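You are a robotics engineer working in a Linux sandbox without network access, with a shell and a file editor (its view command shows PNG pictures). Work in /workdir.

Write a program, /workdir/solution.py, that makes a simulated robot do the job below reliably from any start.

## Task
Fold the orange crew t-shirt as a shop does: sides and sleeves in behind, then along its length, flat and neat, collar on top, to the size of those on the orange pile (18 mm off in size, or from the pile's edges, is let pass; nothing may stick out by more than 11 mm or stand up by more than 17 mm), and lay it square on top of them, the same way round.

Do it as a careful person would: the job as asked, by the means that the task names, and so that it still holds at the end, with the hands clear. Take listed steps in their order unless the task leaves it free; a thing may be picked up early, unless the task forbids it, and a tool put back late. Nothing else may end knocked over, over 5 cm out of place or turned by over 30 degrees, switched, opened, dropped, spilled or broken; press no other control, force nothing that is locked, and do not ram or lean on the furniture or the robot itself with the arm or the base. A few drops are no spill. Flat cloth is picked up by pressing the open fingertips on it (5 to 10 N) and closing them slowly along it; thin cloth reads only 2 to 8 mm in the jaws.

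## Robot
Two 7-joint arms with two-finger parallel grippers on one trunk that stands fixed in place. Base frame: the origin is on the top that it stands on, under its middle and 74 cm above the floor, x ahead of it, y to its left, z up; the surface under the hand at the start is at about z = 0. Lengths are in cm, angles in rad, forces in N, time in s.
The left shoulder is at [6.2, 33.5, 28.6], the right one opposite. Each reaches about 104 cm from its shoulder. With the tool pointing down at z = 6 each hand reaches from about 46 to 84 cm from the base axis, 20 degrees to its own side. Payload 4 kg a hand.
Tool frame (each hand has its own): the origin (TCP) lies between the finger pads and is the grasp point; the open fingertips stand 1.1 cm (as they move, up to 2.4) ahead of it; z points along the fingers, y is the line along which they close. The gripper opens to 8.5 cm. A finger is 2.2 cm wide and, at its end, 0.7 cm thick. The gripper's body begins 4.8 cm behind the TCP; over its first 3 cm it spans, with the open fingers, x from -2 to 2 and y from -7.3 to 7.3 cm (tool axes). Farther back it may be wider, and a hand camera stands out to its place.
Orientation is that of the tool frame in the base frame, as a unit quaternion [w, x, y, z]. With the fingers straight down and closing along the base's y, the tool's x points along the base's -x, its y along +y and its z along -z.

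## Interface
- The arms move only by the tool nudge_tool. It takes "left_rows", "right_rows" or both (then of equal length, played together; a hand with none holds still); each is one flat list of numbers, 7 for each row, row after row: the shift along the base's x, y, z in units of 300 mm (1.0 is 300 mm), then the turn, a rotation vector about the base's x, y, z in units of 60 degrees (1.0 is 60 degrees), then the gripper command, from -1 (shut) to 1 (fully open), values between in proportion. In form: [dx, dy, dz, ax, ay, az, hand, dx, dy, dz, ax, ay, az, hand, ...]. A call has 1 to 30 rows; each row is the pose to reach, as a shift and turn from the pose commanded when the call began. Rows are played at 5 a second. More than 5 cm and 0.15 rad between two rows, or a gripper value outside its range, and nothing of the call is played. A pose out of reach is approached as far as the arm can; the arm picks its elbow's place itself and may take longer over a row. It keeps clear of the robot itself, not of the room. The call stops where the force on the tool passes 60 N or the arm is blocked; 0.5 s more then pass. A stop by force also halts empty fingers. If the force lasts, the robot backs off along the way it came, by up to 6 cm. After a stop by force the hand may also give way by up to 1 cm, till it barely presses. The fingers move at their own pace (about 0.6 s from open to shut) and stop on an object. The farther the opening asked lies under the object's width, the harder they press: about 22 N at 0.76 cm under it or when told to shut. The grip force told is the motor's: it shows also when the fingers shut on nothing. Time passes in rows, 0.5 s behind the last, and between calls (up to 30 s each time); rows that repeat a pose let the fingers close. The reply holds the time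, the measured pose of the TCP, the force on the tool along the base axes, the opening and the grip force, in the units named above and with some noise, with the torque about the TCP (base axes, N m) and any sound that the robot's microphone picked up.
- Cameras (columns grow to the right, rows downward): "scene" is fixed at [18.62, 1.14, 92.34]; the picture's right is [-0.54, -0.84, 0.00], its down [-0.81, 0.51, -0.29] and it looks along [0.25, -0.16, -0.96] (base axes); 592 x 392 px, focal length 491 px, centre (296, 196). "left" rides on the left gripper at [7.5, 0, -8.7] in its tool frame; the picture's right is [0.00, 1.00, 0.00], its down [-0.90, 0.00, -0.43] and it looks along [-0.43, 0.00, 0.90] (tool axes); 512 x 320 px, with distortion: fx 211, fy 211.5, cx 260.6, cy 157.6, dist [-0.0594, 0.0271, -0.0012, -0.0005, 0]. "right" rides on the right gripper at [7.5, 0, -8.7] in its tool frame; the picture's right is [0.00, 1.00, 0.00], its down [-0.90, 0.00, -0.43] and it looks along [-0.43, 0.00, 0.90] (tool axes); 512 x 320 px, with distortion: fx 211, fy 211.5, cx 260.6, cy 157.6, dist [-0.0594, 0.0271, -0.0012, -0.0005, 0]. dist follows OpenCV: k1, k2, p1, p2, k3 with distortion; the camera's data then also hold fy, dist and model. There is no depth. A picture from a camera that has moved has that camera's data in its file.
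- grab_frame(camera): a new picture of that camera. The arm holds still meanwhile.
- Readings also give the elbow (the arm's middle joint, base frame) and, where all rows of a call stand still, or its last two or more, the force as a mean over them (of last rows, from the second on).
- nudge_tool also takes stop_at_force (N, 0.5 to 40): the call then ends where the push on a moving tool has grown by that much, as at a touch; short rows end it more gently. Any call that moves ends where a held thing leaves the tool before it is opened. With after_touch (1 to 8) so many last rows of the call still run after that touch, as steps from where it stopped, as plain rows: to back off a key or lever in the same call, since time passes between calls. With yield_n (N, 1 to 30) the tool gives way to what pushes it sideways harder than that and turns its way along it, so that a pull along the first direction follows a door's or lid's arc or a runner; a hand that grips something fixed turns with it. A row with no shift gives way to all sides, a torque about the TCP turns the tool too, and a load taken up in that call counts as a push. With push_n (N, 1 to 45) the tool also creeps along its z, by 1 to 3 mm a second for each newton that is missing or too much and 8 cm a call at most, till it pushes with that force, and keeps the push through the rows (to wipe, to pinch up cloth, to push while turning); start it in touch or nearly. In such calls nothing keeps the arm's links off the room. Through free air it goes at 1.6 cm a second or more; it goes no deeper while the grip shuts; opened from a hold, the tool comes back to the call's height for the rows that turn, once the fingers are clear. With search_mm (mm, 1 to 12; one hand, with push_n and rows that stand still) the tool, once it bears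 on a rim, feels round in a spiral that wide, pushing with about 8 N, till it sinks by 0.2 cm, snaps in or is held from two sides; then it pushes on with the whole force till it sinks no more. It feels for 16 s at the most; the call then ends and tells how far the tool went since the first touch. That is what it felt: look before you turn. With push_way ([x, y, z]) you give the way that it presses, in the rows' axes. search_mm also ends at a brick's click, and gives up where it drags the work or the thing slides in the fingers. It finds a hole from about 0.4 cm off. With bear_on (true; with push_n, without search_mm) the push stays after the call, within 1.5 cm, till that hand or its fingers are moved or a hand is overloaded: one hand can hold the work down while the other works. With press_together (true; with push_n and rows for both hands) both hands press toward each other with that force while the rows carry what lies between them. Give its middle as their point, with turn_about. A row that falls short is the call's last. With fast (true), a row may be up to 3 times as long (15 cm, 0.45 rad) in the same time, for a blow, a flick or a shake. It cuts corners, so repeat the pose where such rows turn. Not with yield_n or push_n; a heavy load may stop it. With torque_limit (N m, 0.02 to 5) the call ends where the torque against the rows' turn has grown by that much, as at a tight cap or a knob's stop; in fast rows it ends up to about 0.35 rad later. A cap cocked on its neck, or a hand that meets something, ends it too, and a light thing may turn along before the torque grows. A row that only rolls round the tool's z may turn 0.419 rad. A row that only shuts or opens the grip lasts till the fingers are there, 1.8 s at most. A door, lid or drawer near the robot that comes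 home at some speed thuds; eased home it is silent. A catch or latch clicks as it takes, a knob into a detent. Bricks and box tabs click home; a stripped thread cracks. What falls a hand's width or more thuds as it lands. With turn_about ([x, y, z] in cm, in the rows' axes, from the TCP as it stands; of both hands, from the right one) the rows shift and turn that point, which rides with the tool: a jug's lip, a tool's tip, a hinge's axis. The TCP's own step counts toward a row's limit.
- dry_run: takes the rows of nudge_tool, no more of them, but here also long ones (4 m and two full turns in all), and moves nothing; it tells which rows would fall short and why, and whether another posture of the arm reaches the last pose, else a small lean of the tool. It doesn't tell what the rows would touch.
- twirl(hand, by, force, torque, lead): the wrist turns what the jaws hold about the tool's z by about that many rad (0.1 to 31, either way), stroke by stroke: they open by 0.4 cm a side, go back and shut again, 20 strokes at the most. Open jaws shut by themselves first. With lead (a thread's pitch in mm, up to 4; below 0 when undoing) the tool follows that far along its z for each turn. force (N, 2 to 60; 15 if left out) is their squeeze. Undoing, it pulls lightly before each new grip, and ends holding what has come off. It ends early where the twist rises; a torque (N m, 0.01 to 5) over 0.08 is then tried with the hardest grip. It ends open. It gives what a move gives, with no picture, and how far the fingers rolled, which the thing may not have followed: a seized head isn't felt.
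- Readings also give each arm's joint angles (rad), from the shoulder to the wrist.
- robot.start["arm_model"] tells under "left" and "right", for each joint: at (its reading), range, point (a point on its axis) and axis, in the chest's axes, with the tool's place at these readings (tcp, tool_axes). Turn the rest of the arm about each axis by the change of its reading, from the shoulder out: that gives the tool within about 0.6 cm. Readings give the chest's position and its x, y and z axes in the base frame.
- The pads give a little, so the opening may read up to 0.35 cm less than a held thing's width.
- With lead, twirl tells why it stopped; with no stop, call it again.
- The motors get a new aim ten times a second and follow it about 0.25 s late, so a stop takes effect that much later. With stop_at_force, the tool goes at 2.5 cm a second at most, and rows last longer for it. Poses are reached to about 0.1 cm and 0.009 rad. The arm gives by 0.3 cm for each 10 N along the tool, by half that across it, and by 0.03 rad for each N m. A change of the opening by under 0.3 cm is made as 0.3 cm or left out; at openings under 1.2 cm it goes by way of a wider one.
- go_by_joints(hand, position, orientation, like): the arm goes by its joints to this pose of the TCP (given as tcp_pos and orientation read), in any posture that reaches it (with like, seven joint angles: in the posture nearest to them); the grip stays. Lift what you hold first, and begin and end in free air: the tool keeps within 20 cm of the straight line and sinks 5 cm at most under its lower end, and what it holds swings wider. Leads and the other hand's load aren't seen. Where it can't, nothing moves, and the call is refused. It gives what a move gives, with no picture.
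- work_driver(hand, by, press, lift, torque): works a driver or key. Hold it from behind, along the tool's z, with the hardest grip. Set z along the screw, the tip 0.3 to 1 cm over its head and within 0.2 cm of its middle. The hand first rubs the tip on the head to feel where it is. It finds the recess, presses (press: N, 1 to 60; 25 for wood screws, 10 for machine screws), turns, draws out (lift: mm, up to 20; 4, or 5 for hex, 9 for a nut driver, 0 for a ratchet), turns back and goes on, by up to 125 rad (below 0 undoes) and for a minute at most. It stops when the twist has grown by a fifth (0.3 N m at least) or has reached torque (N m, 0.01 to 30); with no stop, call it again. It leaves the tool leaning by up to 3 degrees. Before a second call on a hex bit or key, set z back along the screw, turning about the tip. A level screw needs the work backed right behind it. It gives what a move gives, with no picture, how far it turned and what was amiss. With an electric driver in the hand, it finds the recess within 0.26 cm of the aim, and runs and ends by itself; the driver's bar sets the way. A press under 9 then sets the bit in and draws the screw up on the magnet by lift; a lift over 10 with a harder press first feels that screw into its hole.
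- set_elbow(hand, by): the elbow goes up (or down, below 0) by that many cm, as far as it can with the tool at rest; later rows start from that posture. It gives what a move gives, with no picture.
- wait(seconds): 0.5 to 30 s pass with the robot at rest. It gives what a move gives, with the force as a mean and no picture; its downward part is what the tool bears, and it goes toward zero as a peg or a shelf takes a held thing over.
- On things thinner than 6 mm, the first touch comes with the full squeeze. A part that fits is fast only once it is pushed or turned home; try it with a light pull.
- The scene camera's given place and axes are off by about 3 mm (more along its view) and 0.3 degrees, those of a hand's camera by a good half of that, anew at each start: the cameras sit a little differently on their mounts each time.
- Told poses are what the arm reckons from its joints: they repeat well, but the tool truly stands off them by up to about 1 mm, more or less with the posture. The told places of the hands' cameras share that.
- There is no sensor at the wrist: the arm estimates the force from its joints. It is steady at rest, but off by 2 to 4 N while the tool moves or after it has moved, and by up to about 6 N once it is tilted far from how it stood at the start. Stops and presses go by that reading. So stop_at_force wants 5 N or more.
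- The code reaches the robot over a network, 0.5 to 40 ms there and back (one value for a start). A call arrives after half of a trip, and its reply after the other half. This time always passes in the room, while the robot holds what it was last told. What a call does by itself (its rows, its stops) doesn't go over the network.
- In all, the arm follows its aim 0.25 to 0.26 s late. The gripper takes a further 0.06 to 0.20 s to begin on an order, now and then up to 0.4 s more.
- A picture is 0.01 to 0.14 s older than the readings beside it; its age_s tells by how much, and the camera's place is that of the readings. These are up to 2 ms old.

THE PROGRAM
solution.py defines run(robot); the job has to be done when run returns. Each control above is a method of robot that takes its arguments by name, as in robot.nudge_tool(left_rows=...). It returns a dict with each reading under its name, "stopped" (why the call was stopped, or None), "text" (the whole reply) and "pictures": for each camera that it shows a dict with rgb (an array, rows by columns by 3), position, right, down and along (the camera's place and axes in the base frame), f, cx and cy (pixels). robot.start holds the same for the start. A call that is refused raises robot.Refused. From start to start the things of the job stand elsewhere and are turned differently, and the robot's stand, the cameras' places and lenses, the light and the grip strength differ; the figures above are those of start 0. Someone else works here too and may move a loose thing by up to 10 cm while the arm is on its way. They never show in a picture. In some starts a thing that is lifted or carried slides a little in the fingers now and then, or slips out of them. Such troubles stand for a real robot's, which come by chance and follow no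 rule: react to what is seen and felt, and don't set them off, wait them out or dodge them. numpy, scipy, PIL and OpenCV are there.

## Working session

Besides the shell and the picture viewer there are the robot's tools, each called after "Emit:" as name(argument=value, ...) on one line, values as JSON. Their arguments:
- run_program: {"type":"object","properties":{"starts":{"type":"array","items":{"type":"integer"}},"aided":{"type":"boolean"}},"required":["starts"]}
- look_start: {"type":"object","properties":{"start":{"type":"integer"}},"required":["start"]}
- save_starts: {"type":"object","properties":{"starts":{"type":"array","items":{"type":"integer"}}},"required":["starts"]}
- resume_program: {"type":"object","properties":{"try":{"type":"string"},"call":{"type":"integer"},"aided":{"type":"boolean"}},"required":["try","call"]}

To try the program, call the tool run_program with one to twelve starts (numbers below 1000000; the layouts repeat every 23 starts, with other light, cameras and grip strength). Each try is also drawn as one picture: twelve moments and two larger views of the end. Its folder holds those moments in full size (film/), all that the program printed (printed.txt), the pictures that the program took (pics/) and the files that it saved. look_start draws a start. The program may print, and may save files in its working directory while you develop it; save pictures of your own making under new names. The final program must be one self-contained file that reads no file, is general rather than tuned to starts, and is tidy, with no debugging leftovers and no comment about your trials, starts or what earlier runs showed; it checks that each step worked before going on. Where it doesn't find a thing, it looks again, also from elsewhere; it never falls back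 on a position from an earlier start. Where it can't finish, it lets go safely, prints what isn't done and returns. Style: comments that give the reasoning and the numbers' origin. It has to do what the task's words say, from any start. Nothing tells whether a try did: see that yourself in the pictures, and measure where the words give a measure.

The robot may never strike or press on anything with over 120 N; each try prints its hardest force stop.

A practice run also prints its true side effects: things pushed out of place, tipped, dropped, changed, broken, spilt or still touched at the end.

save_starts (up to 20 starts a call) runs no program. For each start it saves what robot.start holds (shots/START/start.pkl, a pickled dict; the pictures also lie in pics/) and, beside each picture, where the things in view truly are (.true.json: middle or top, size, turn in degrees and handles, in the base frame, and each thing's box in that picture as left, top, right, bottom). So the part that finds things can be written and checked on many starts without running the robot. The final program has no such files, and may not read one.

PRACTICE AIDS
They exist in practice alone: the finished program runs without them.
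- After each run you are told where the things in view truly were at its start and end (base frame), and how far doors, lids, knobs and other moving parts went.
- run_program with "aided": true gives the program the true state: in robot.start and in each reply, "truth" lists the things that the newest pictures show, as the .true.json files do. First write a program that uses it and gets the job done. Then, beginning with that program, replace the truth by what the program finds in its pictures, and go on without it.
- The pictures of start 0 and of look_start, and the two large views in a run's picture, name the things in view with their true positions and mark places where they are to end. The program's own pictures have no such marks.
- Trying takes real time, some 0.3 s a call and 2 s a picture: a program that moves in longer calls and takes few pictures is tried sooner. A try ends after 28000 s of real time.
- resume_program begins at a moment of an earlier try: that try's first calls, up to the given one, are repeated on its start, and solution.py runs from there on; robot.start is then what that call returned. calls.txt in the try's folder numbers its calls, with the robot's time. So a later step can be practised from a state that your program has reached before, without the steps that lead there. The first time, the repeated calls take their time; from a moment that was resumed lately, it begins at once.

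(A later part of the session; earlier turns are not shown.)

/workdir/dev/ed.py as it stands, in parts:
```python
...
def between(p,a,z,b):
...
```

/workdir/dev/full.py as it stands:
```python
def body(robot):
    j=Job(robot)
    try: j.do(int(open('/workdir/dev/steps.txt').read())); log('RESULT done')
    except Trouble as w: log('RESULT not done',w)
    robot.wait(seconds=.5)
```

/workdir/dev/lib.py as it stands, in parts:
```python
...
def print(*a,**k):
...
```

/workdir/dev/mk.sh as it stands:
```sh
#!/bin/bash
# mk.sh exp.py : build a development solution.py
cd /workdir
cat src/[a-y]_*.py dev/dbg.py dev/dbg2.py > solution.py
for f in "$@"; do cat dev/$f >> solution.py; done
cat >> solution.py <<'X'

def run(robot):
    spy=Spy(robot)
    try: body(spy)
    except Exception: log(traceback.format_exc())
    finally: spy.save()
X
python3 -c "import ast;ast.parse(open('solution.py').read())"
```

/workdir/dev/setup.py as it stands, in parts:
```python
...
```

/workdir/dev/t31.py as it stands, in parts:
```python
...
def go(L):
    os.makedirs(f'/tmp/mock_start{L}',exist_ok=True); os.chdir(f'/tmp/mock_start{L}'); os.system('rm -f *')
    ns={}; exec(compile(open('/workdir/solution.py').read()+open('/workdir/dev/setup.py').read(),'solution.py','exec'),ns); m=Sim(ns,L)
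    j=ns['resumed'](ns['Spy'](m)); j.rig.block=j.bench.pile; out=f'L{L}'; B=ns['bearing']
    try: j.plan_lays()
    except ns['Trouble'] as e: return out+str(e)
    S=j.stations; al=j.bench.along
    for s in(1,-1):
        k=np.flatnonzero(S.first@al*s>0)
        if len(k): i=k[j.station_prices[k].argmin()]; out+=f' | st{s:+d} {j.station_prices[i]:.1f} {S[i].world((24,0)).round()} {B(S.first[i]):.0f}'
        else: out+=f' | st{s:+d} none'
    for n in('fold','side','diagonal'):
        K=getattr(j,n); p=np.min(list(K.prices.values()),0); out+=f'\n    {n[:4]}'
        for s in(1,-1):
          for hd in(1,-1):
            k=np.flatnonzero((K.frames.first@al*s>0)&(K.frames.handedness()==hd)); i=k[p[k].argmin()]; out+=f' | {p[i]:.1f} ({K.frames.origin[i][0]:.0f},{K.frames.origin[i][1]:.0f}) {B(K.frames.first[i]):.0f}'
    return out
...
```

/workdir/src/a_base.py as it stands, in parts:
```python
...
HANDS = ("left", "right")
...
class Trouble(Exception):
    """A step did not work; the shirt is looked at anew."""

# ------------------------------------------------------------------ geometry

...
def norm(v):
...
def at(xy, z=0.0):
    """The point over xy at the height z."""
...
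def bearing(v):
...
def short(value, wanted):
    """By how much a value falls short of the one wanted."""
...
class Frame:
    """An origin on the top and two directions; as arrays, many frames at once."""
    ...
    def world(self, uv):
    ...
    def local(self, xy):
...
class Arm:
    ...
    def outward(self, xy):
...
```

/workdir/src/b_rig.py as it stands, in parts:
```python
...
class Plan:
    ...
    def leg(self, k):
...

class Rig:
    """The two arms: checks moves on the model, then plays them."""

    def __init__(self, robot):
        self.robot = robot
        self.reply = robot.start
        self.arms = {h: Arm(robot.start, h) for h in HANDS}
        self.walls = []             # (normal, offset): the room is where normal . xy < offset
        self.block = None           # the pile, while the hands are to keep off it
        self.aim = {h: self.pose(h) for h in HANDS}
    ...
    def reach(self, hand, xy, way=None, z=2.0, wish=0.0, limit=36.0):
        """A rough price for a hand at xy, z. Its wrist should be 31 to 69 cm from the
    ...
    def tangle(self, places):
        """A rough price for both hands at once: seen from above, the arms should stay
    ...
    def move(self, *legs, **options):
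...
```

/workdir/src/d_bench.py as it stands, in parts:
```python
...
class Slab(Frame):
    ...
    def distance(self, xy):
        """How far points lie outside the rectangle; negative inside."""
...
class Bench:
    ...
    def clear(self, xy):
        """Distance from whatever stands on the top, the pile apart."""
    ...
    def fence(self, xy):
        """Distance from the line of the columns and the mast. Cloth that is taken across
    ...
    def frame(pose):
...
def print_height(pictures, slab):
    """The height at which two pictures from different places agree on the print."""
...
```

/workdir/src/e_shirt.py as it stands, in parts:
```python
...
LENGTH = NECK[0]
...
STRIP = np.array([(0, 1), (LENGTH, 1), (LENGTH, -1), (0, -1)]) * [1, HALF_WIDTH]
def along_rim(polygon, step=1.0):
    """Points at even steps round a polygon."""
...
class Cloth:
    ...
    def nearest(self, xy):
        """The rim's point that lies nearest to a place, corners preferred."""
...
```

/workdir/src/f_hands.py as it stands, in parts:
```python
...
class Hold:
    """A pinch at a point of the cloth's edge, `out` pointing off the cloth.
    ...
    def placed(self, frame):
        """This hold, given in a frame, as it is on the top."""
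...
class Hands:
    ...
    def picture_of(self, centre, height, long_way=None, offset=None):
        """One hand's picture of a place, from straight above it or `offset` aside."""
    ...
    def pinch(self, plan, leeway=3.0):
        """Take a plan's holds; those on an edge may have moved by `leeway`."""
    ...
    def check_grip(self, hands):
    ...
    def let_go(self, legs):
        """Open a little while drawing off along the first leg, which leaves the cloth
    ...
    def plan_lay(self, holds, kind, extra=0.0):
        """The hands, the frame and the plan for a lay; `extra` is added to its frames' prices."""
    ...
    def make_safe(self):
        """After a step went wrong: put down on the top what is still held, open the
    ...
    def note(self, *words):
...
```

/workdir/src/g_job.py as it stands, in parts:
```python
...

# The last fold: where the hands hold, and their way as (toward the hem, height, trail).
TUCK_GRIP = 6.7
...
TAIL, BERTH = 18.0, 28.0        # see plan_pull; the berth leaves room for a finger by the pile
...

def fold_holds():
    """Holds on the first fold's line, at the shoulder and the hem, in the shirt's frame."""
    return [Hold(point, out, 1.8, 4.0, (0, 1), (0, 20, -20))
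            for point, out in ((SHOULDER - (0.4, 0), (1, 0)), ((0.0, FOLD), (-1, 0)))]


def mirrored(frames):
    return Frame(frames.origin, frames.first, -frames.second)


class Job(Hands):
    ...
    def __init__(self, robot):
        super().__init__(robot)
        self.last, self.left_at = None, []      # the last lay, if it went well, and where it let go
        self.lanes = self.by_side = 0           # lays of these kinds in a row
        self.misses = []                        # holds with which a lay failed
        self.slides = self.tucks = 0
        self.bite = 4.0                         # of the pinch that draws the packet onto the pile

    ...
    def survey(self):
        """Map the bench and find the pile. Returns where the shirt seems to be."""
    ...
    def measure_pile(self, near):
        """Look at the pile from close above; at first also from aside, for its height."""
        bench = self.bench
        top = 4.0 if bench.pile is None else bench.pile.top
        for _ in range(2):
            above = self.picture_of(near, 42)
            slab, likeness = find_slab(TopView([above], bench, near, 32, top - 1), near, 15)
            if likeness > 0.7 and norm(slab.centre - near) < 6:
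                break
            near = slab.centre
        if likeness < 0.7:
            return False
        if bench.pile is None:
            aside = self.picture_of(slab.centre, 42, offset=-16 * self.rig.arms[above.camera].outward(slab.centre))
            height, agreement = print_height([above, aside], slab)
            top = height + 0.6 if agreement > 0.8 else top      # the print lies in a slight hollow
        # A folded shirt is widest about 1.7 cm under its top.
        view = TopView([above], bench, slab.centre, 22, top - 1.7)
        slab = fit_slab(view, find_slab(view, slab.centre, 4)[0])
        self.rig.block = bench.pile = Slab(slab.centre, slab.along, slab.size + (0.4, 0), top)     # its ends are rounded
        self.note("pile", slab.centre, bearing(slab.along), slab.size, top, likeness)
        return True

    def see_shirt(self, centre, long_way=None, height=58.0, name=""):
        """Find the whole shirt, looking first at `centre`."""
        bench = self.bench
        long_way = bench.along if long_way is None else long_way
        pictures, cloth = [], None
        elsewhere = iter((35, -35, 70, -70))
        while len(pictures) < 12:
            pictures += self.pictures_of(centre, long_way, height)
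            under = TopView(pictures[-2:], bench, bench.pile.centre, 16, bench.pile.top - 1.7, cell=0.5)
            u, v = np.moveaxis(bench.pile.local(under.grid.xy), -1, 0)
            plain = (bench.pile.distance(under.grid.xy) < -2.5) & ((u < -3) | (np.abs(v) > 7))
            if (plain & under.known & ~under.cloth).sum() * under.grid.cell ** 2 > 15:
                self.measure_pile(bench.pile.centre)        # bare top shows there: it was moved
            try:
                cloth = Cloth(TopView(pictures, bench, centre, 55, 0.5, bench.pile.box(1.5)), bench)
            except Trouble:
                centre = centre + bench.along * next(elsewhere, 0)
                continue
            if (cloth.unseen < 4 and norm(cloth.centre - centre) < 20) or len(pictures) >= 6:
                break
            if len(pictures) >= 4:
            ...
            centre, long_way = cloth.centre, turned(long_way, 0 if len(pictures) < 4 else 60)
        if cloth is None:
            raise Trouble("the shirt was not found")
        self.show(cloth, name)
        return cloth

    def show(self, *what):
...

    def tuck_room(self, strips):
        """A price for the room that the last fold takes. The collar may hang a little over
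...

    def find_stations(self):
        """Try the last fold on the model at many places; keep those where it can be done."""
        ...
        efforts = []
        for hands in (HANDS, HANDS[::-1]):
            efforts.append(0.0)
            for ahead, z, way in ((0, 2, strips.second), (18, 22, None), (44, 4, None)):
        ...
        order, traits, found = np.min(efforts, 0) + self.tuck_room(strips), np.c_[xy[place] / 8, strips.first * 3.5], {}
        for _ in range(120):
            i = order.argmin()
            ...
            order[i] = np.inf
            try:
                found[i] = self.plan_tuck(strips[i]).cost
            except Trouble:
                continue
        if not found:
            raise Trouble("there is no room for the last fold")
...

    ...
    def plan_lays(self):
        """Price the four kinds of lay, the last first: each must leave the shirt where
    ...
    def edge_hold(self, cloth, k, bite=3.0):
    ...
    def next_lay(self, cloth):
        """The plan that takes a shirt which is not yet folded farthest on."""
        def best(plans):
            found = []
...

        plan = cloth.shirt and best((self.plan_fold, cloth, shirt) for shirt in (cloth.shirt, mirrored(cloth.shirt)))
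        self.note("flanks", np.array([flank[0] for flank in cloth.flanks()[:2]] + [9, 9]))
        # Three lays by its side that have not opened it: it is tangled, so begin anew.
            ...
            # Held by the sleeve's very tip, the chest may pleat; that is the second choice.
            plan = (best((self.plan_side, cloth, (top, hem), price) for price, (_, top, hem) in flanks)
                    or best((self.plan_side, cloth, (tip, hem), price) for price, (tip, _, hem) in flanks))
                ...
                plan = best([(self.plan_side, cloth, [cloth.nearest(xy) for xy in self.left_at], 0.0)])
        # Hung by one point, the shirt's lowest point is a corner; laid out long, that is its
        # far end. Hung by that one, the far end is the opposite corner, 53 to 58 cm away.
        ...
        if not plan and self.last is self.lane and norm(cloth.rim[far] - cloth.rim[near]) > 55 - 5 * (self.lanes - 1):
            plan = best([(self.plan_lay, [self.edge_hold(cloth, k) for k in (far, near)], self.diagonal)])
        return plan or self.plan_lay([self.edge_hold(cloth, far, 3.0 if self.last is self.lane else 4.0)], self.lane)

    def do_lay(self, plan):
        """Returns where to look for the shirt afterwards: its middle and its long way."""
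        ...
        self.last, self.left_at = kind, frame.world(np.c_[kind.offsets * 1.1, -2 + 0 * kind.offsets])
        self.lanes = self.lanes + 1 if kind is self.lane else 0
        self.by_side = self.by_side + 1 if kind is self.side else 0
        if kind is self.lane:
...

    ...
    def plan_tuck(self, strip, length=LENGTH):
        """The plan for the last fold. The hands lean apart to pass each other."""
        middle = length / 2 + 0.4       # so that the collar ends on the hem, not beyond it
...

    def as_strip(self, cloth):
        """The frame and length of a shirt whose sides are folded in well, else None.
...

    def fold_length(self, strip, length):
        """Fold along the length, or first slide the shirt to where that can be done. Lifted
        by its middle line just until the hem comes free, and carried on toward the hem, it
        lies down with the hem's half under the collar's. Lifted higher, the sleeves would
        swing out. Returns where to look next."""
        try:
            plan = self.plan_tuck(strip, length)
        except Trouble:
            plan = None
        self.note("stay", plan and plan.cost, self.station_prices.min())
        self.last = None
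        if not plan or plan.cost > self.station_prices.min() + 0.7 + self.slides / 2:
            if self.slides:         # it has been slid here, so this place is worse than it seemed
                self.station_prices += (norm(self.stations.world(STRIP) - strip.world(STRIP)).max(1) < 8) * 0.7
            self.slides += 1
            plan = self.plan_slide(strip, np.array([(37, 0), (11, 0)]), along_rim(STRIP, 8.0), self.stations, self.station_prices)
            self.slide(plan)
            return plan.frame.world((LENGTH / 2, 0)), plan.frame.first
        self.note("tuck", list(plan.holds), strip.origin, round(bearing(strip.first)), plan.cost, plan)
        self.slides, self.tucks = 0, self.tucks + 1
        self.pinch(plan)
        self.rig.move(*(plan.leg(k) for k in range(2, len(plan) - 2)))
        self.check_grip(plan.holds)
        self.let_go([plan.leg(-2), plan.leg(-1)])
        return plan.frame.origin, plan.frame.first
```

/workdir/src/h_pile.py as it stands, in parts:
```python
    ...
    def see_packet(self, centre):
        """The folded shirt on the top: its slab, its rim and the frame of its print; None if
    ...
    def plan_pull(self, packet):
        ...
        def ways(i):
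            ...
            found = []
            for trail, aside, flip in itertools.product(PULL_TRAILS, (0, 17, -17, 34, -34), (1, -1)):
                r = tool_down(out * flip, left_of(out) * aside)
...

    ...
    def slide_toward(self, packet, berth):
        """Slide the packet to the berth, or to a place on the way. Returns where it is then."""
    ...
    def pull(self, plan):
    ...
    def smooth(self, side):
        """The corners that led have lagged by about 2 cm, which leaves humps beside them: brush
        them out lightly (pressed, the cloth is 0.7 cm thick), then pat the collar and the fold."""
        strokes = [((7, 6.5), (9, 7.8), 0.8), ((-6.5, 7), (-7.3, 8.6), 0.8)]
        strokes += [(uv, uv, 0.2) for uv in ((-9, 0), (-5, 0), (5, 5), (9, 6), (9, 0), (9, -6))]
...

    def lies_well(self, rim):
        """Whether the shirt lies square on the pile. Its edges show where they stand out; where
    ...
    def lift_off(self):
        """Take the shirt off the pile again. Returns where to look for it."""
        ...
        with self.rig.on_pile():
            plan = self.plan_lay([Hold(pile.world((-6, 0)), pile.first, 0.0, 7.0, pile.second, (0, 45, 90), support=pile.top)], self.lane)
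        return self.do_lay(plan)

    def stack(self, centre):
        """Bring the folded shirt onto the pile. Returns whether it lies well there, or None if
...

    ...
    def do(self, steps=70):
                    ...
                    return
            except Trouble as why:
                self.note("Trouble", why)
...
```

View /workdir/dev/v.png

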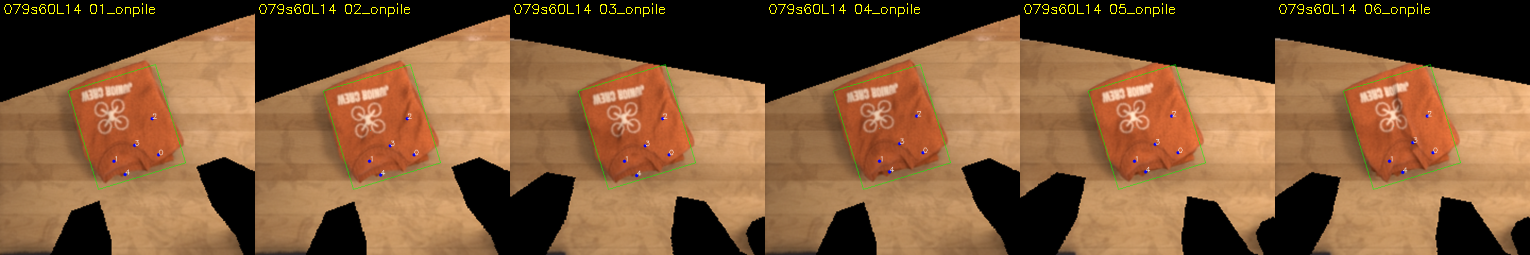

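```bash
cd /workdir; sed -n 36,63p dev/exp16.py | cut -c1-280; grep -E "nudge|go_by" runs/074_start60/log.txt | head -12 | cut -c1-100; echo; grep -E "nudge|go_by" runs/078_start60/log.txt | head -14 | cut -c1-100
```

```text
        ways.append((0,[(P[0][0]+UP*5,P[0][1])]+P,None))
    plan=g.rehearse({'left':ways}); g.begin(plan)
    for k in range(len(spots)):
        g.withdraw({'left':(*plan.leg(1+3*k)['left'],w)},plan.leg(2+3*k)|{'rows':4},plan.leg(3+3*k))
    g.withdraw({'left':(g.aim['left'][0]+UP*6,None,OPEN)})


def watch(j,c,z,name,az=90):
    g=j.rig; ways=[]
    for da,el,dist,roll in itertools.product((0,15,-15),(8,15,22),(50,58),(1,-1)):
        eye=at(c,z)+dist*at(-heading(az+da)*np.cos(np.radians(el)),np.sin(np.radians(el))); sight=unit(at(c,z)-eye); right=unit(np.cross(sight,UP))*roll
        zz=spin(right,CAMERA_PITCH-12)@sight; r=np.column_stack([np.cross(right,zz),right,zz]); ways.append((abs(da)/60+el/20,[(eye-r@CAMERA_PLACE,r)],roll))
    plan=g.rehearse({'right':ways}); g.take_up(plan.postures); roll=plan.notes['right']; ims=[]
    def snap(p):
        pic=g.picture('right'); u,v=pic.project(p); u,v=int(u),int(v); im=np.pad(pic.rgb,((200,200),(200,200),(0,0)))[v+200-75:v+200+75,u+200-75:u+200+75]
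        _shown[0]+=1; cv2.imwrite(f'top_{_shown[0]:02d}_{name}.png',cv2.resize(im[::roll,::roll,::-1],None,fx=2.2,fy=2.2,interpolation=cv2.INTER_CUBIC))
    return snap

def carry(j,s,cl,u0,path,bite,w,over=0.,zl=.7,trail=0,step=3.,off=4.):
    # path: (share of the way from packet to pile, offset along the pull, fingertip height, trail)
    g,P=j.rig,j.bench.pile; out=s.second; uv=s.local(cl.rim); edge=cl.rim[np.where(abs(uv[:,0]-u0)<.5,uv[:,1],-999).argmax()]
    H=Hold(edge,out,bite,w); hl=s.local(H.spots(0)[1]); d1=P.second; p1=P.world(hl)+d1*over; p0=H.spots(0)[1]; T=wrap(bearing(d1)-bearing(out)); top=P.top
    def stop(p,z,t,tr): return (at(p,z)+fingertip(0)*at(d1*np.sin(np.radians(tr)),np.cos(np.radians(tr))),t,-d1*tr)
    stops=[stop(p0+(p1-p0)*f+turned(out,T*f)*a,z,T*f,tr) for f,a,z,tr in path]
    stops+=[stop(p1,top+zl,T,trail),stop(p1+d1*off,top+zl+1.5,T,trail),stop(p1+d1*off,top+11,T,0)]
    g.block=None; plan=g.rehearse({'left':j.carry_ways('left',H,stops,left_of(d1))}); plan.holds={'left':H}; log('NOTE pull',plan.cost,hl)
    j.pinch(plan,False); g.move(*(plan.leg(k)|{'step':step} for k in range(2,len(plan)-2)))
    p,r=g.aim['left']; y=r[:,1]*np.sign(r[:2,1]@d1)
#1 go_by  t=329.1 real=2 l:[38.8, 40.0, 32.1] F[0.2, 0.5, -0.6] o8.48 
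#3 go_by  t=331.5 real=3 l:[40.8, 50.4, 10.7] F[0.4, 0.9, -0.2] o8.48 
#4 nudge  t=333.2 real=8 l:[40.9, 50.3, 2.3] F[-3.1, -2.0, 8.6] o6.64 
#5 nudge  t=334.9 real=19 l:[41.9, 47.7, 3.2] F[-0.6, 2.8, 11.0] o0.76 
#6 nudge  t=338.6 real=31 l:[33.1, 75.2, 7.4] F[0.0, 2.5, 2.0] o0.71 
#7 nudge  t=339.9 real=10 l:[32.5, 77.0, 6.1] F[0.9, 1.5, 1.7] o5.17 
#8 nudge  t=340.8 real=5 l:[32.0, 78.8, 12.0] F[-0.3, 1.7, -2.0] o5.0 
#9 nudge  t=342.1 real=2 l:[32.2, 78.1, 17.5] F[0.6, 3.0, -1.4] o8.53 
#10 go_by  t=344.3 real=2 l:[30.4, 65.7, 32.1] F[0.0, 1.7, -0.3] o8.53 
#12 go_by  t=349.4 real=9 l:[40.6, 75.9, 17.4] F[-1.5, 1.8, 0.0] o8.53 
#13 nudge  t=350.3 real=2 l:[40.7, 75.9, 12.0] F[-0.7, 2.9, -0.3] o3.0 
#14 nudge  t=351.2 real=6 l:[40.6, 76.0, 7.6] F[-2.5, 1.5, 5.3] o3.0 

#1 go_by  t=329.1 real=1 l:[38.8, 40.0, 32.1] F[0.2, 0.5, -0.6] o8.48 
#3 go_by  t=331.7 real=2 l:[32.0, 63.3, 32.1] F[0.3, -0.6, -1.3] o8.48 
#5 go_by  t=335.0 real=2 l:[40.8, 50.9, 10.8] F[-0.4, -0.3, -0.4] o8.48 
#7 nudge  t=336.7 real=6 l:[40.8, 50.8, 2.4] F[-1.9, 0.1, 9.3] o6.59 
#8 nudge  t=338.2 real=11 l:[41.8, 48.2, 3.2] F[-0.2, 4.3, 9.4] o0.61 
#9 nudge  t=342.1 real=29 l:[33.6, 75.6, 7.6] F[-0.3, 2.0, 1.3] o0.48 
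#10 nudge  t=343.4 real=9 l:[33.1, 77.7, 7.2] F[-1.5, 0.1, -0.9] o5.0 
#11 nudge  t=344.3 real=5 l:[32.5, 79.4, 12.8] F[0.7, 2.7, 0.0] o4.96 
#12 nudge  t=345.2 real=1 l:[32.8, 78.4, 18.3] F[0.1, 1.5, -0.4] o8.53 
#13 go_by  t=347.2 real=1 l:[30.6, 66.2, 32.2] F[0.2, 0.6, -0.8] o8.53 
#15 go_by  t=349.9 real=3 l:[41.0, 76.3, 17.4] F[0.1, 1.7, -1.3] o8.53 
#16 nudge  t=356.4 real=40 l:[31.2, 66.8, 9.3] F[-1.0, 2.3, -0.4] o2.96 
#17 nudge  t=362.9 real=47 l:[46.5, 64.9, 7.2] F[0.2, 0.0, 6.9] o3.0 
#18 nudge  t=365.6 real=13 l:[46.3, 64.8, 17.4] F[0.0, 0.6, -1.5] o8.53 
```

```bash
cd /workdir; python3 - <<'X'
import sys; sys.path.insert(0,'dev'); from ed import *
H='src/h_pile.py'
between(G,"# The last fold: where the hands hold","PULL_TRAILS",'''# The last fold: where the hands hold, and the prices of its leads (see tuck_stops).
TUCK_GRIP = 6.7
LEADS = {18: 0.0, 11: 0.6, 4: 1.3}

''')
sub(G,"def fold_holds():",'''def tuck_stops(lead):
    """The hands' way in the last fold, as (toward the hem, height, trail). Lifted by its middle
    line just until the hem comes free, and carried on, the shirt lies down with the hem's half
    under the collar's. Lifted higher, the sleeves would swing out. They stay in best where the
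    hands go some way, the lead, as they rise; but that takes room."""
    return [(0, 6, 0), (lead / 2, 15, 0), (lead, 22, 0), (lead + 10, 17, 0), (lead + 21, 7, 0),
            (lead + 24, 4.2, 15), (lead + 28, 5.7, 15), (lead + 28, 14, 0)]


def fold_holds():''')
between(G,"    def tuck_room(self, strips):","    def find_stations",'''    def tuck_room(self, strips, lead):
        """A price for the room that the last fold takes. The collar may hang a little over
        the top's edge before it, and the fold itself afterwards."""
        bench, uv = self.bench, along_rim(STRIP - (STRIP[:, :1] == 0) * [lead + 2, 0], 4.0)
        xy = strips.world(uv)
        depth = bench.depth(xy) + np.interp(uv[:, 0], (-lead - 2, 8 - lead, 35, LENGTH), (2, 0, 0, 5))
        return (LEADS[lead] + (short(np.minimum(bench.clear(xy), bench.pile.distance(xy)).min(-1), 3.0) / 2.5) ** 2
                + (short(depth.min(-1), 4.0) / 4) ** 2 + short(bench.fence(xy).min(-1), 0.0) / 10)

''')
between(G,"        for hands in (HANDS, HANDS[::-1]):\n            efforts.append(0.0)","        for _ in range(120):",'''        for hands, lead in itertools.product((HANDS, HANDS[::-1]), LEADS):
            efforts.append(self.tuck_room(strips, lead))
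            for ahead, z, way in ((0, 2, strips.second), (lead, 22, None), (lead + 26, 4, None)):
                places = {h: strips.world(middle + (-ahead, v)) for h, v in zip(hands, (TUCK_GRIP, -TUCK_GRIP))}
                # So close together, the hands have room only well ahead of the columns.
                efforts[-1] += rig.tangle(places) / 4 + sum(
                    rig.reach(h, spot, way, z) + (short(spot[:, 0], 30.0) / 10) ** 2 for h, spot in places.items()) / 2
        order, traits, found = np.min(efforts, 0), np.c_[xy[place] / 8, strips.first * 3.5], {}
''')
between(G,"            try:\n                found[i] = self.plan_tuck","        if not found:",'''            if plan := self.plan_tuck(strips[i]):
                found[i] = plan.cost
''')
between(G,'        """The plan for the last fold. The hands lean','    def as_strip','''        """The plan for the last fold, or None. The hands lean apart to pass each other."""
        middle, best = length / 2 + 0.4, None       # so that the collar ends on the hem, not beyond it
        holds = [Hold((middle, side * TUCK_GRIP), (1, 0), 0.0, 7.0, (1, 0), splays=[(0, -lean * side) for lean in (-8, 4, 16, 26)])
                 for side in (1, -1)]
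        for lead in sorted(LEADS, key=lambda lead: self.tuck_room(strip, lead)):
            room = self.tuck_room(strip, lead)
            if room + 0.5 > (best.cost if best else 9.0):
                break
            paths = [[(at(strip.world(hold.point - (ahead, 0)), z), 0, strip.first * trail) for ahead, z, trail in tuck_stops(lead)]
                     for hold in holds]
            plan = attempt(self.plan_carry, [hold.placed(strip) for hold in holds], paths)
            if plan:
                plan.cost += room + sum((1 + poses[k][1][2, 2]) for poses in plan.poses.values() for k in (4, 7))
                plan.frame, plan.kind = Frame(strip.world((middle - lead - 12, 0)), -strip.first, -strip.second), lead
                best = cheapest([best, plan])
        return best

''')
between(G,'    def fold_length(self, strip, length):',None,'''    def fold_length(self, strip, length):
        """Fold along the length, or first slide the shirt to where that can be done. Returns
        where to look next, or None if neither is possible."""
        tuck, slide = self.plan_tuck(strip, length), None
        self.note("stay", tuck and tuck.cost, self.station_prices.min())
        if self.slides < 4 and (not tuck or tuck.cost > self.station_prices.min() + 0.7 + self.slides / 2):
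            if self.slides:         # it has been slid here, so this place is worse than it seemed
                self.station_prices += (norm(self.stations.world(STRIP) - strip.world(STRIP)).max(1) < 8) * 0.7
            slide = attempt(self.plan_slide, strip, np.array([(37, 0), (11, 0)]), along_rim(STRIP, 8.0), self.stations, self.station_prices)
        plan = cheapest([tuck, slide])
        if plan is None:
            return None
        self.last = None
        if plan is slide:
            self.slides += 1
            self.slide(plan)
            return plan.frame.world((LENGTH / 2, 0)), plan.frame.first
        self.note("tuck", list(plan.holds), strip.origin, round(bearing(strip.first)), plan.kind, plan.cost, plan)
        self.slides, self.tucks = 0, self.tucks + 1
        self.pinch(plan)
        self.rig.move(*(plan.leg(k) for k in range(2, len(plan) - 2)))
        self.check_grip(plan.holds)
        self.let_go([plan.leg(-2), plan.leg(-1)])
        return plan.frame.origin, plan.frame.first
''')
sub(B,"class Rig:\n",'''def attempt(planner, *arguments):
    """What a planner finds, or None."""
    try:
        return planner(*arguments)
    except Trouble:
        return None


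def cheapest(plans):
    return min(filter(None, plans), key=lambda plan: plan.cost, default=None)


class Rig:
''')
between(G,"        def best(plans):","        self.note(\"flanks\"",'''        plan = cloth.shirt and cheapest(attempt(self.plan_fold, cloth, shirt) for shirt in (cloth.shirt, mirrored(cloth.shirt)))
''')
between(G,"            plan = (best((self.plan_side, cloth, (top","        # Hung by one point",'''            plan = (cheapest(attempt(self.plan_side, cloth, (top, hem), price) for price, (_, top, hem) in flanks)
                    or cheapest(attempt(self.plan_side, cloth, (tip, hem), price) for price, (tip, _, hem) in flanks))
            if not plan and self.last is self.side:
                plan = attempt(self.plan_side, cloth, [cloth.nearest(xy) for xy in self.left_at], 0.0)
''')
between(G,"            plan = best([(self.plan_lay, [self.edge_hold(cloth, k)","    def do_lay",'''            plan = attempt(self.plan_lay, [self.edge_hold(cloth, k) for k in (far, near)], self.diagonal)
        for k in (far, near, *cloth.corners):
            plan = plan or attempt(self.plan_lay, [self.edge_hold(cloth, k, 3.0 if self.last is self.lane else 4.0)], self.lane)
        middle = cloth.view.grid.xy.reshape(-1, 2)[np.minimum(cloth.depth, self.bench.room(cloth.view.grid.xy) - 4).argmax()]
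        return plan or self.plan_lay([ridge_hold(middle)], self.lane)

''')
sub(G,"def mirrored(frames):",'''def ridge_hold(point, support=0.0):
    """A hold anywhere within the cloth."""
    return Hold(point, (1, 0), 0.0, 7.0, (1, 0), (0, 45, 90, 135), support=support)


def mirrored(frames):''')
sub(G,"        self.lanes = self.lanes + 1 if kind is self.lane else 0\n","        self.slides, self.lanes = 0, self.lanes + 1 if kind is self.lane else 0\n")
sub(G,"        if cloth is None:\n            raise Trouble(\"the shirt was not found\")\n        self.show(cloth, name)","        if cloth:\n            self.show(cloth, name)")
sub(G,'"""Find the whole shirt, looking first at `centre`."""','"""Find the whole shirt, looking first at `centre`; None if it is nowhere on the top."""')
sub(G,"        self.bite = 4.0 ","        self.placed = None                      # the packet's rim, once it has been drawn onto the pile\n        self.bite = 4.0 ")
sub(H,"[Hold(pile.world((-6, 0)), pile.first, 0.0, 7.0, pile.second, (0, 45, 90), support=pile.top)]","[ridge_hold(pile.world((-5, 0)), pile.top)]")
sub(H,"[((7, 6.5), (9, 7.8), 0.8), ((-6.5, 7), (-7.3, 8.6), 0.8)]","[((7, 6.5), (8.3, 7.8), 0.8), ((-6.5, 7), (-7.7, 8.5), 0.8)]")
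between(H,"    def stack(self, centre):",None,'''    def pile_is_bare(self):
        """Whether the print on top of the pile is that of its own top shirt, going by its height."""
        pile = self.bench.pile
        above = self.picture_of(pile.centre, 42)
        aside = self.picture_of(pile.centre, 42, offset=-16 * self.rig.arms[above.camera].outward(pile.centre))
        height, agreement = print_height([above, aside], pile)
        return agreement > 0.8 and height < pile.top + 0.3

    def stack(self, centre):
        """Bring the folded shirt onto the pile. Returns False if it is not fit for that."""
        checked = False
        for _ in range(10):
            found = self.see_packet(centre)
            if found is None:
                break
            packet, rim, marks = found
            if not checked and norm(packet.centre - self.bench.pile.centre) < BERTH + 8:
                checked = self.measure_pile(self.bench.pile.centre)
            berth, bend = self.berth(packet.size)
            plan = attempt(self.plan_pull, packet)
            self.note("berth", berth.origin, round(bearing(berth.first)), round(bend), plan and round(plan.bend))
            if plan and plan.bend < bend + 14:
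                self.note("pull", plan.cost, plan)
                self.pull(plan)
                self.placed = marks.local(rim)
                self.lies_well(self.placed)
                self.smooth(plan.side)
                return True
            centre = self.slide_toward(packet, berth)
            self.look = centre, None
        return False

    # The whole

    def step(self):
        """Look at the shirt and take it a step on. Returns whether the job is done."""
        if self.placed is not None:
            rim, self.placed = self.placed, None
            if self.lies_well(rim):
                return True
            self.look, self.name = self.lift_off(), "lane"
        cloth = self.see_shirt(*self.look, name=self.name)
        if cloth is None:
            if self.pile_is_bare():
                raise Lost("the shirt is nowhere on the top")
            self.look, self.name = self.lift_off(), "lane"
            return False
        self.look = cloth.centre, None
        if cloth.shirt and cloth.area < 700:        # a packet covers 530 cm2, a strip 950
            self.last = None
            if self.stack(cloth.centre):
                return False
            cloth = self.see_shirt(*self.look, name="badpacket") or cloth
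        strip = self.as_strip(cloth)
        look = strip and self.fold_length(*strip)
        self.look = look or self.do_lay(self.next_lay(cloth))
        self.name = {None: "strip" if self.slides else "tucked", self.lane: "lane", self.diagonal: "diag", self.side: "side", self.fold: "strip"}[self.last]
        return False

    def do(self, steps=70):
        self.look, self.name = (self.survey(), None), "heap"
        self.plan_lays()
        while steps > 0 or self.placed is not None:
            steps -= 1
            try:
                if self.step():
                    return
            except Trouble as why:
                self.note("Trouble", why)
                self.make_safe()
                self.name = "unknown"
        raise Trouble("the shirt would not come out neat enough")
''')
sub(A,'''# ------------------------------------------------------------------ geometry''','''class Lost(Exception):
    """The job cannot be finished."""


# ------------------------------------------------------------------ geometry''')
sub(G,"slab.size + (0.4, 0)","slab.size + (0.5, 0)")
X
sed -i 's/except Trouble as w/except (Trouble,Lost) as w/' dev/full.py
sed -i "s/out+=f' | st{s:+d} {j.station_prices\[i\]:.1f} /out+=f' | st{s:+d} {j.station_prices[i]:.1f} lead {j.plan_tuck(S[i]).kind} /" dev/t31.py
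export OMP_NUM_THREADS=1; dev/mk.sh full.py; time python3 dev/t31.py 4,6,8,9,11,18,21,3
```

```text
L4 | st+1 3.4 lead 11 [20. 22.] 130 | st-1 3.1 lead 18 [ 14. -18.] -120
    fold | 3.4 (38,-4) 60 | 3.6 (24,4) 60 | 3.1 (26,4) -130 | 2.7 (40,-6) -140
    side | 1.7 (42,-4) 40 | 1.1 (24,6) 60 | 1.0 (24,6) -120 | 1.6 (44,-2) -130
    diag | 2.2 (48,0) 50 | 1.8 (40,20) 10 | 1.7 (40,20) -170 | 2.2 (50,2) -130
L6 | st+1 2.7 lead 4 [ 34. -18.] 90 | st-1 2.5 lead 4 [ 28. -30.] -110
    fold | 1.5 (42,-20) 90 | 1.9 (26,-20) 90 | 2.0 (26,-24) -90 | 1.7 (44,-24) -90
    side | 0.6 (44,-28) 90 | 0.9 (24,-30) 120 | 1.0 (22,-32) -70 | 0.7 (44,-28) -90
    diag | 1.0 (46,-22) 90 | 1.2 (18,-36) 90 | 1.2 (18,-36) -90 | 1.1 (46,-22) -90
L8 | st+1 3.0 lead 4 [26. 18.] 90 | st-1 2.4 lead 18 [28. -0.] -90
    fold | 3.0 (34,0) 90 | 3.3 (18,26) 90 | 3.3 (18,-26) -90 | 2.4 (34,0) -90
    side | 4.1 (34,0) 90 | 2.7 (16,42) 110 | 2.8 (16,42) -70 | 3.8 (34,0) -90
    diag | 3.3 (36,24) 90 | 3.3 (16,42) 110 | 3.3 (16,42) -60 | 3.3 (36,-24) -90
L9 | st+1 2.1 lead 4 [30. 28.] 120 | st-1 2.8 lead 18 [32. 14.] -80
    fold | 2.1 (36,34) 100 | 2.5 (18,36) 100 | 3.0 (18,38) -80 | 2.6 (36,34) -80
    side | 1.6 (40,36) 100 | 1.1 (24,12) 70 | 1.3 (24,12) -110 | 1.6 (46,6) -130
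    diag | 2.1 (40,32) 100 | 1.2 (22,20) 80 | 1.2 (22,20) -100 | 2.1 (40,32) -80
L11 | st+1 2.1 lead 4 [30. 30.] 120 | st-1 1.9 lead 11 [24. -4.] -130
    fold | 1.7 (40,8) 60 | 2.2 (26,16) 60 | 1.9 (30,16) -130 | 1.7 (42,4) -130
    side | 0.9 (46,8) 50 | 0.7 (30,18) 50 | 0.5 (30,18) -130 | 0.7 (46,8) -130
    diag | 2.0 (50,8) 50 | 0.8 (22,20) 80 | 0.8 (22,22) -100 | 2.1 (52,10) -130
L18 | st+1 4.1 lead 4 [ 30. -24.] 120 | st-1 2.2 lead 4 [ 30. -30.] -120
    fold | 2.5 (48,-26) 90 | 2.6 (30,-26) 90 | 1.9 (26,-32) -90 | 1.7 (38,-28) -90
    side | 0.6 (44,-22) 100 | 0.8 (24,-32) 120 | 0.6 (22,-34) -70 | 0.2 (46,-22) -90
    diag | 0.5 (52,-24) 90 | 0.5 (18,-38) 100 | 0.5 (18,-38) -80 | 0.5 (52,-24) -90
L21 | st+1 3.4 lead 11 [18. 20.] 120 | st-1 4.7 lead 4 [ 16. -18.] -120
    fold | 6.4 (30,2) 90 | 6.4 (16,0) 90 | 7.0 (6,10) 180 | 6.6 (38,-12) -130
    side | 2.4 (40,-6) 40 | 1.7 (34,14) 0 | 1.9 (36,14) 180 | 2.9 (52,6) -130
    diag | 3.2 (50,2) 50 | 2.7 (26,20) 70 | 2.7 (26,20) -110 | 3.1 (50,2) -130
L3 | st+1 2.1 lead 11 [ 34. -10.] 90 | st-1 1.4 lead 18 [ 30. -34.] -100
    fold | 1.3 (42,-12) 90 | 1.9 (26,-12) 90 | 1.4 (26,-28) -90 | 1.1 (38,-34) -100
    side | 0.6 (44,-6) 90 | 1.2 (24,-30) 120 | 1.0 (24,-12) -70 | 0.5 (44,-6) -90
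    diag | 1.1 (46,-18) 90 | 1.4 (18,-36) 90 | 1.4 (18,-36) -90 | 1.1 (46,-18) -90
real	6m51.143s
user	12m0.895s
sys	0m2.790s
```

```bash
cd /workdir; export OMP_NUM_THREADS=1; echo 9 > dev/steps.txt; dev/mk.sh full.py; timeout 570 python3 dev/sim.py 2,6 'NOTE lay,Trouble,RESULT,NOTE slide,NOTE tuck,berth,onpile,NOTE no,NOTE pull,NOTE packet,Error,NOTE stations'
```

```text
== 2 117s
NOTE stations 99 [0.8, 1.3, 1.5, 1.6, 1.7, 1.9, 2.0, 2.1, 2.2, 2.4, 2.6, 2.9, 3.6] cpu 85
NOTE lay ('left',) [28.0, -16.0] -10 -100 64.0 0.28 0.11 0.02 cpu 95
NOTE lay ('left',) [28.0, -16.0] -10 -100 64.0 0.06 0.04 0.02 cpu 96
NOTE lay ('left', 'right') [30.0, 32.0] 60 150 40.0 0.59 0.38 0.27 cpu 98
NOTE lay ('left', 'right') [30.0, 20.0] 50 140 18 0.51 0.39 0.3 cpu 100
NOTE lay ('left', 'right') [52.0, 8.0] 50 -40 18 0.4 0.35 0.31 cpu 102
NOTE lay ('left', 'right') [46.0, 16.0] 70 -20 -6 1.1 1.03 1.0 cpu 103
NOTE tuck ['left', 'right'] [30.2, -2.1] 70 11 1.17 cpu 105
NOTE packet [30.7, -0.9] -110 [24.3, 21.3] -0.1 0.93 [-0.0, -0.0] 0.2 0.98 cpu 106
NOTE berth [45.4, 35.9] -54 0 260 cpu 107
NOTE slide ('left',) [14.8, 36.8] 56.18 0.58 0.0 cpu 107
NOTE packet [45.5, 35.9] -54 [24.3, 21.3] -0.2 0.93 [-0.0, 0.0] -0.1 0.98 cpu 108
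NOTE berth [45.4, 35.9] -54 0 0 cpu 109
NOTE pull 0.77 cpu 109
NOTE onpile [0.0, -0.1, 0.1, -0.1] [-0.2, -0.4, -0.2, -0.4] -0.0 0.93 cpu 110
NOTE onpile [0.1, -0.2, 0.1, -0.2] [-0.2, -0.4, -0.2, -0.4] 0.0 0.93 cpu 110
RESULT done
== 6 128s
NOTE stations 30 [2.1, 2.8, 3.3, 4.2] cpu 96
NOTE lay ('right',) [40.0, -54.0] 20 -70 64.0 0.17 0.15 0.12 cpu 104
NOTE lay ('right',) [40.0, -54.0] 20 -70 64.0 0.18 0.15 0.12 cpu 105
NOTE lay ('left', 'right') [46.0, -22.0] 90 0 29.0 1.12 1.07 1.05 cpu 107
NOTE lay ('left', 'right') [42.0, -28.0] 90 0 13 0.86 0.8 0.74 cpu 108
NOTE lay ('left', 'right') [22.0, -26.0] 100 -170 13 1.12 1.02 0.55 cpu 110
NOTE lay ('left', 'right') [26.0, -20.0] 90 180 -6 1.79 1.64 1.22 cpu 112
NOTE tuck ['right', 'left'] [34.6, -42.5] 90 11 1.6 cpu 113
NOTE packet [34.6, -41.2] -90 [24.3, 21.3] -0.1 0.94 [-0.0, 0.0] 0.0 0.99 cpu 115
NOTE berth [31.9, -6.8] 6 0 240 cpu 116
NOTE slide ('right',) [-2.7, 34.4] 72.01 2.07 1.04 cpu 116
NOTE packet [31.9, -6.8] -18 [24.3, 21.2] -0.2 0.93 [-0.0, -0.0] -0.0 0.98 cpu 117
NOTE berth [31.9, -6.8] 6 0 29 cpu 118
NOTE slide ('left',) [-0.0, -0.0] 23.9 0.02 0.0 cpu 118
NOTE packet [31.9, -6.8] 6 [24.3, 21.2] -0.1 0.93 [-0.0, 0.0] -0.1 0.98 cpu 119
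NOTE berth [31.9, -6.8] 6 0 0 cpu 120
NOTE pull 0.56 cpu 120
NOTE onpile [0.1, -0.2, 0.1, -0.1] [-0.1, -0.3, -0.2, -0.4] 0.1 0.93 cpu 121
NOTE onpile [0.0, -0.1, 0.0, -0.2] [-0.1, -0.3, -0.2, -0.4] 0.1 0.93 cpu 122
RESULT done
```

```bash
cd /workdir; echo 11 > dev/steps.txt; dev/mk.sh full.py; cp -r src old/src_080; python3 -c "print([529+L for L in (0,1,2,3,6,9,10,13,14,17,19,20)])"
```

```text
[529, 530, 531, 532, 535, 538, 539, 542, 543, 546, 548, 549]
```

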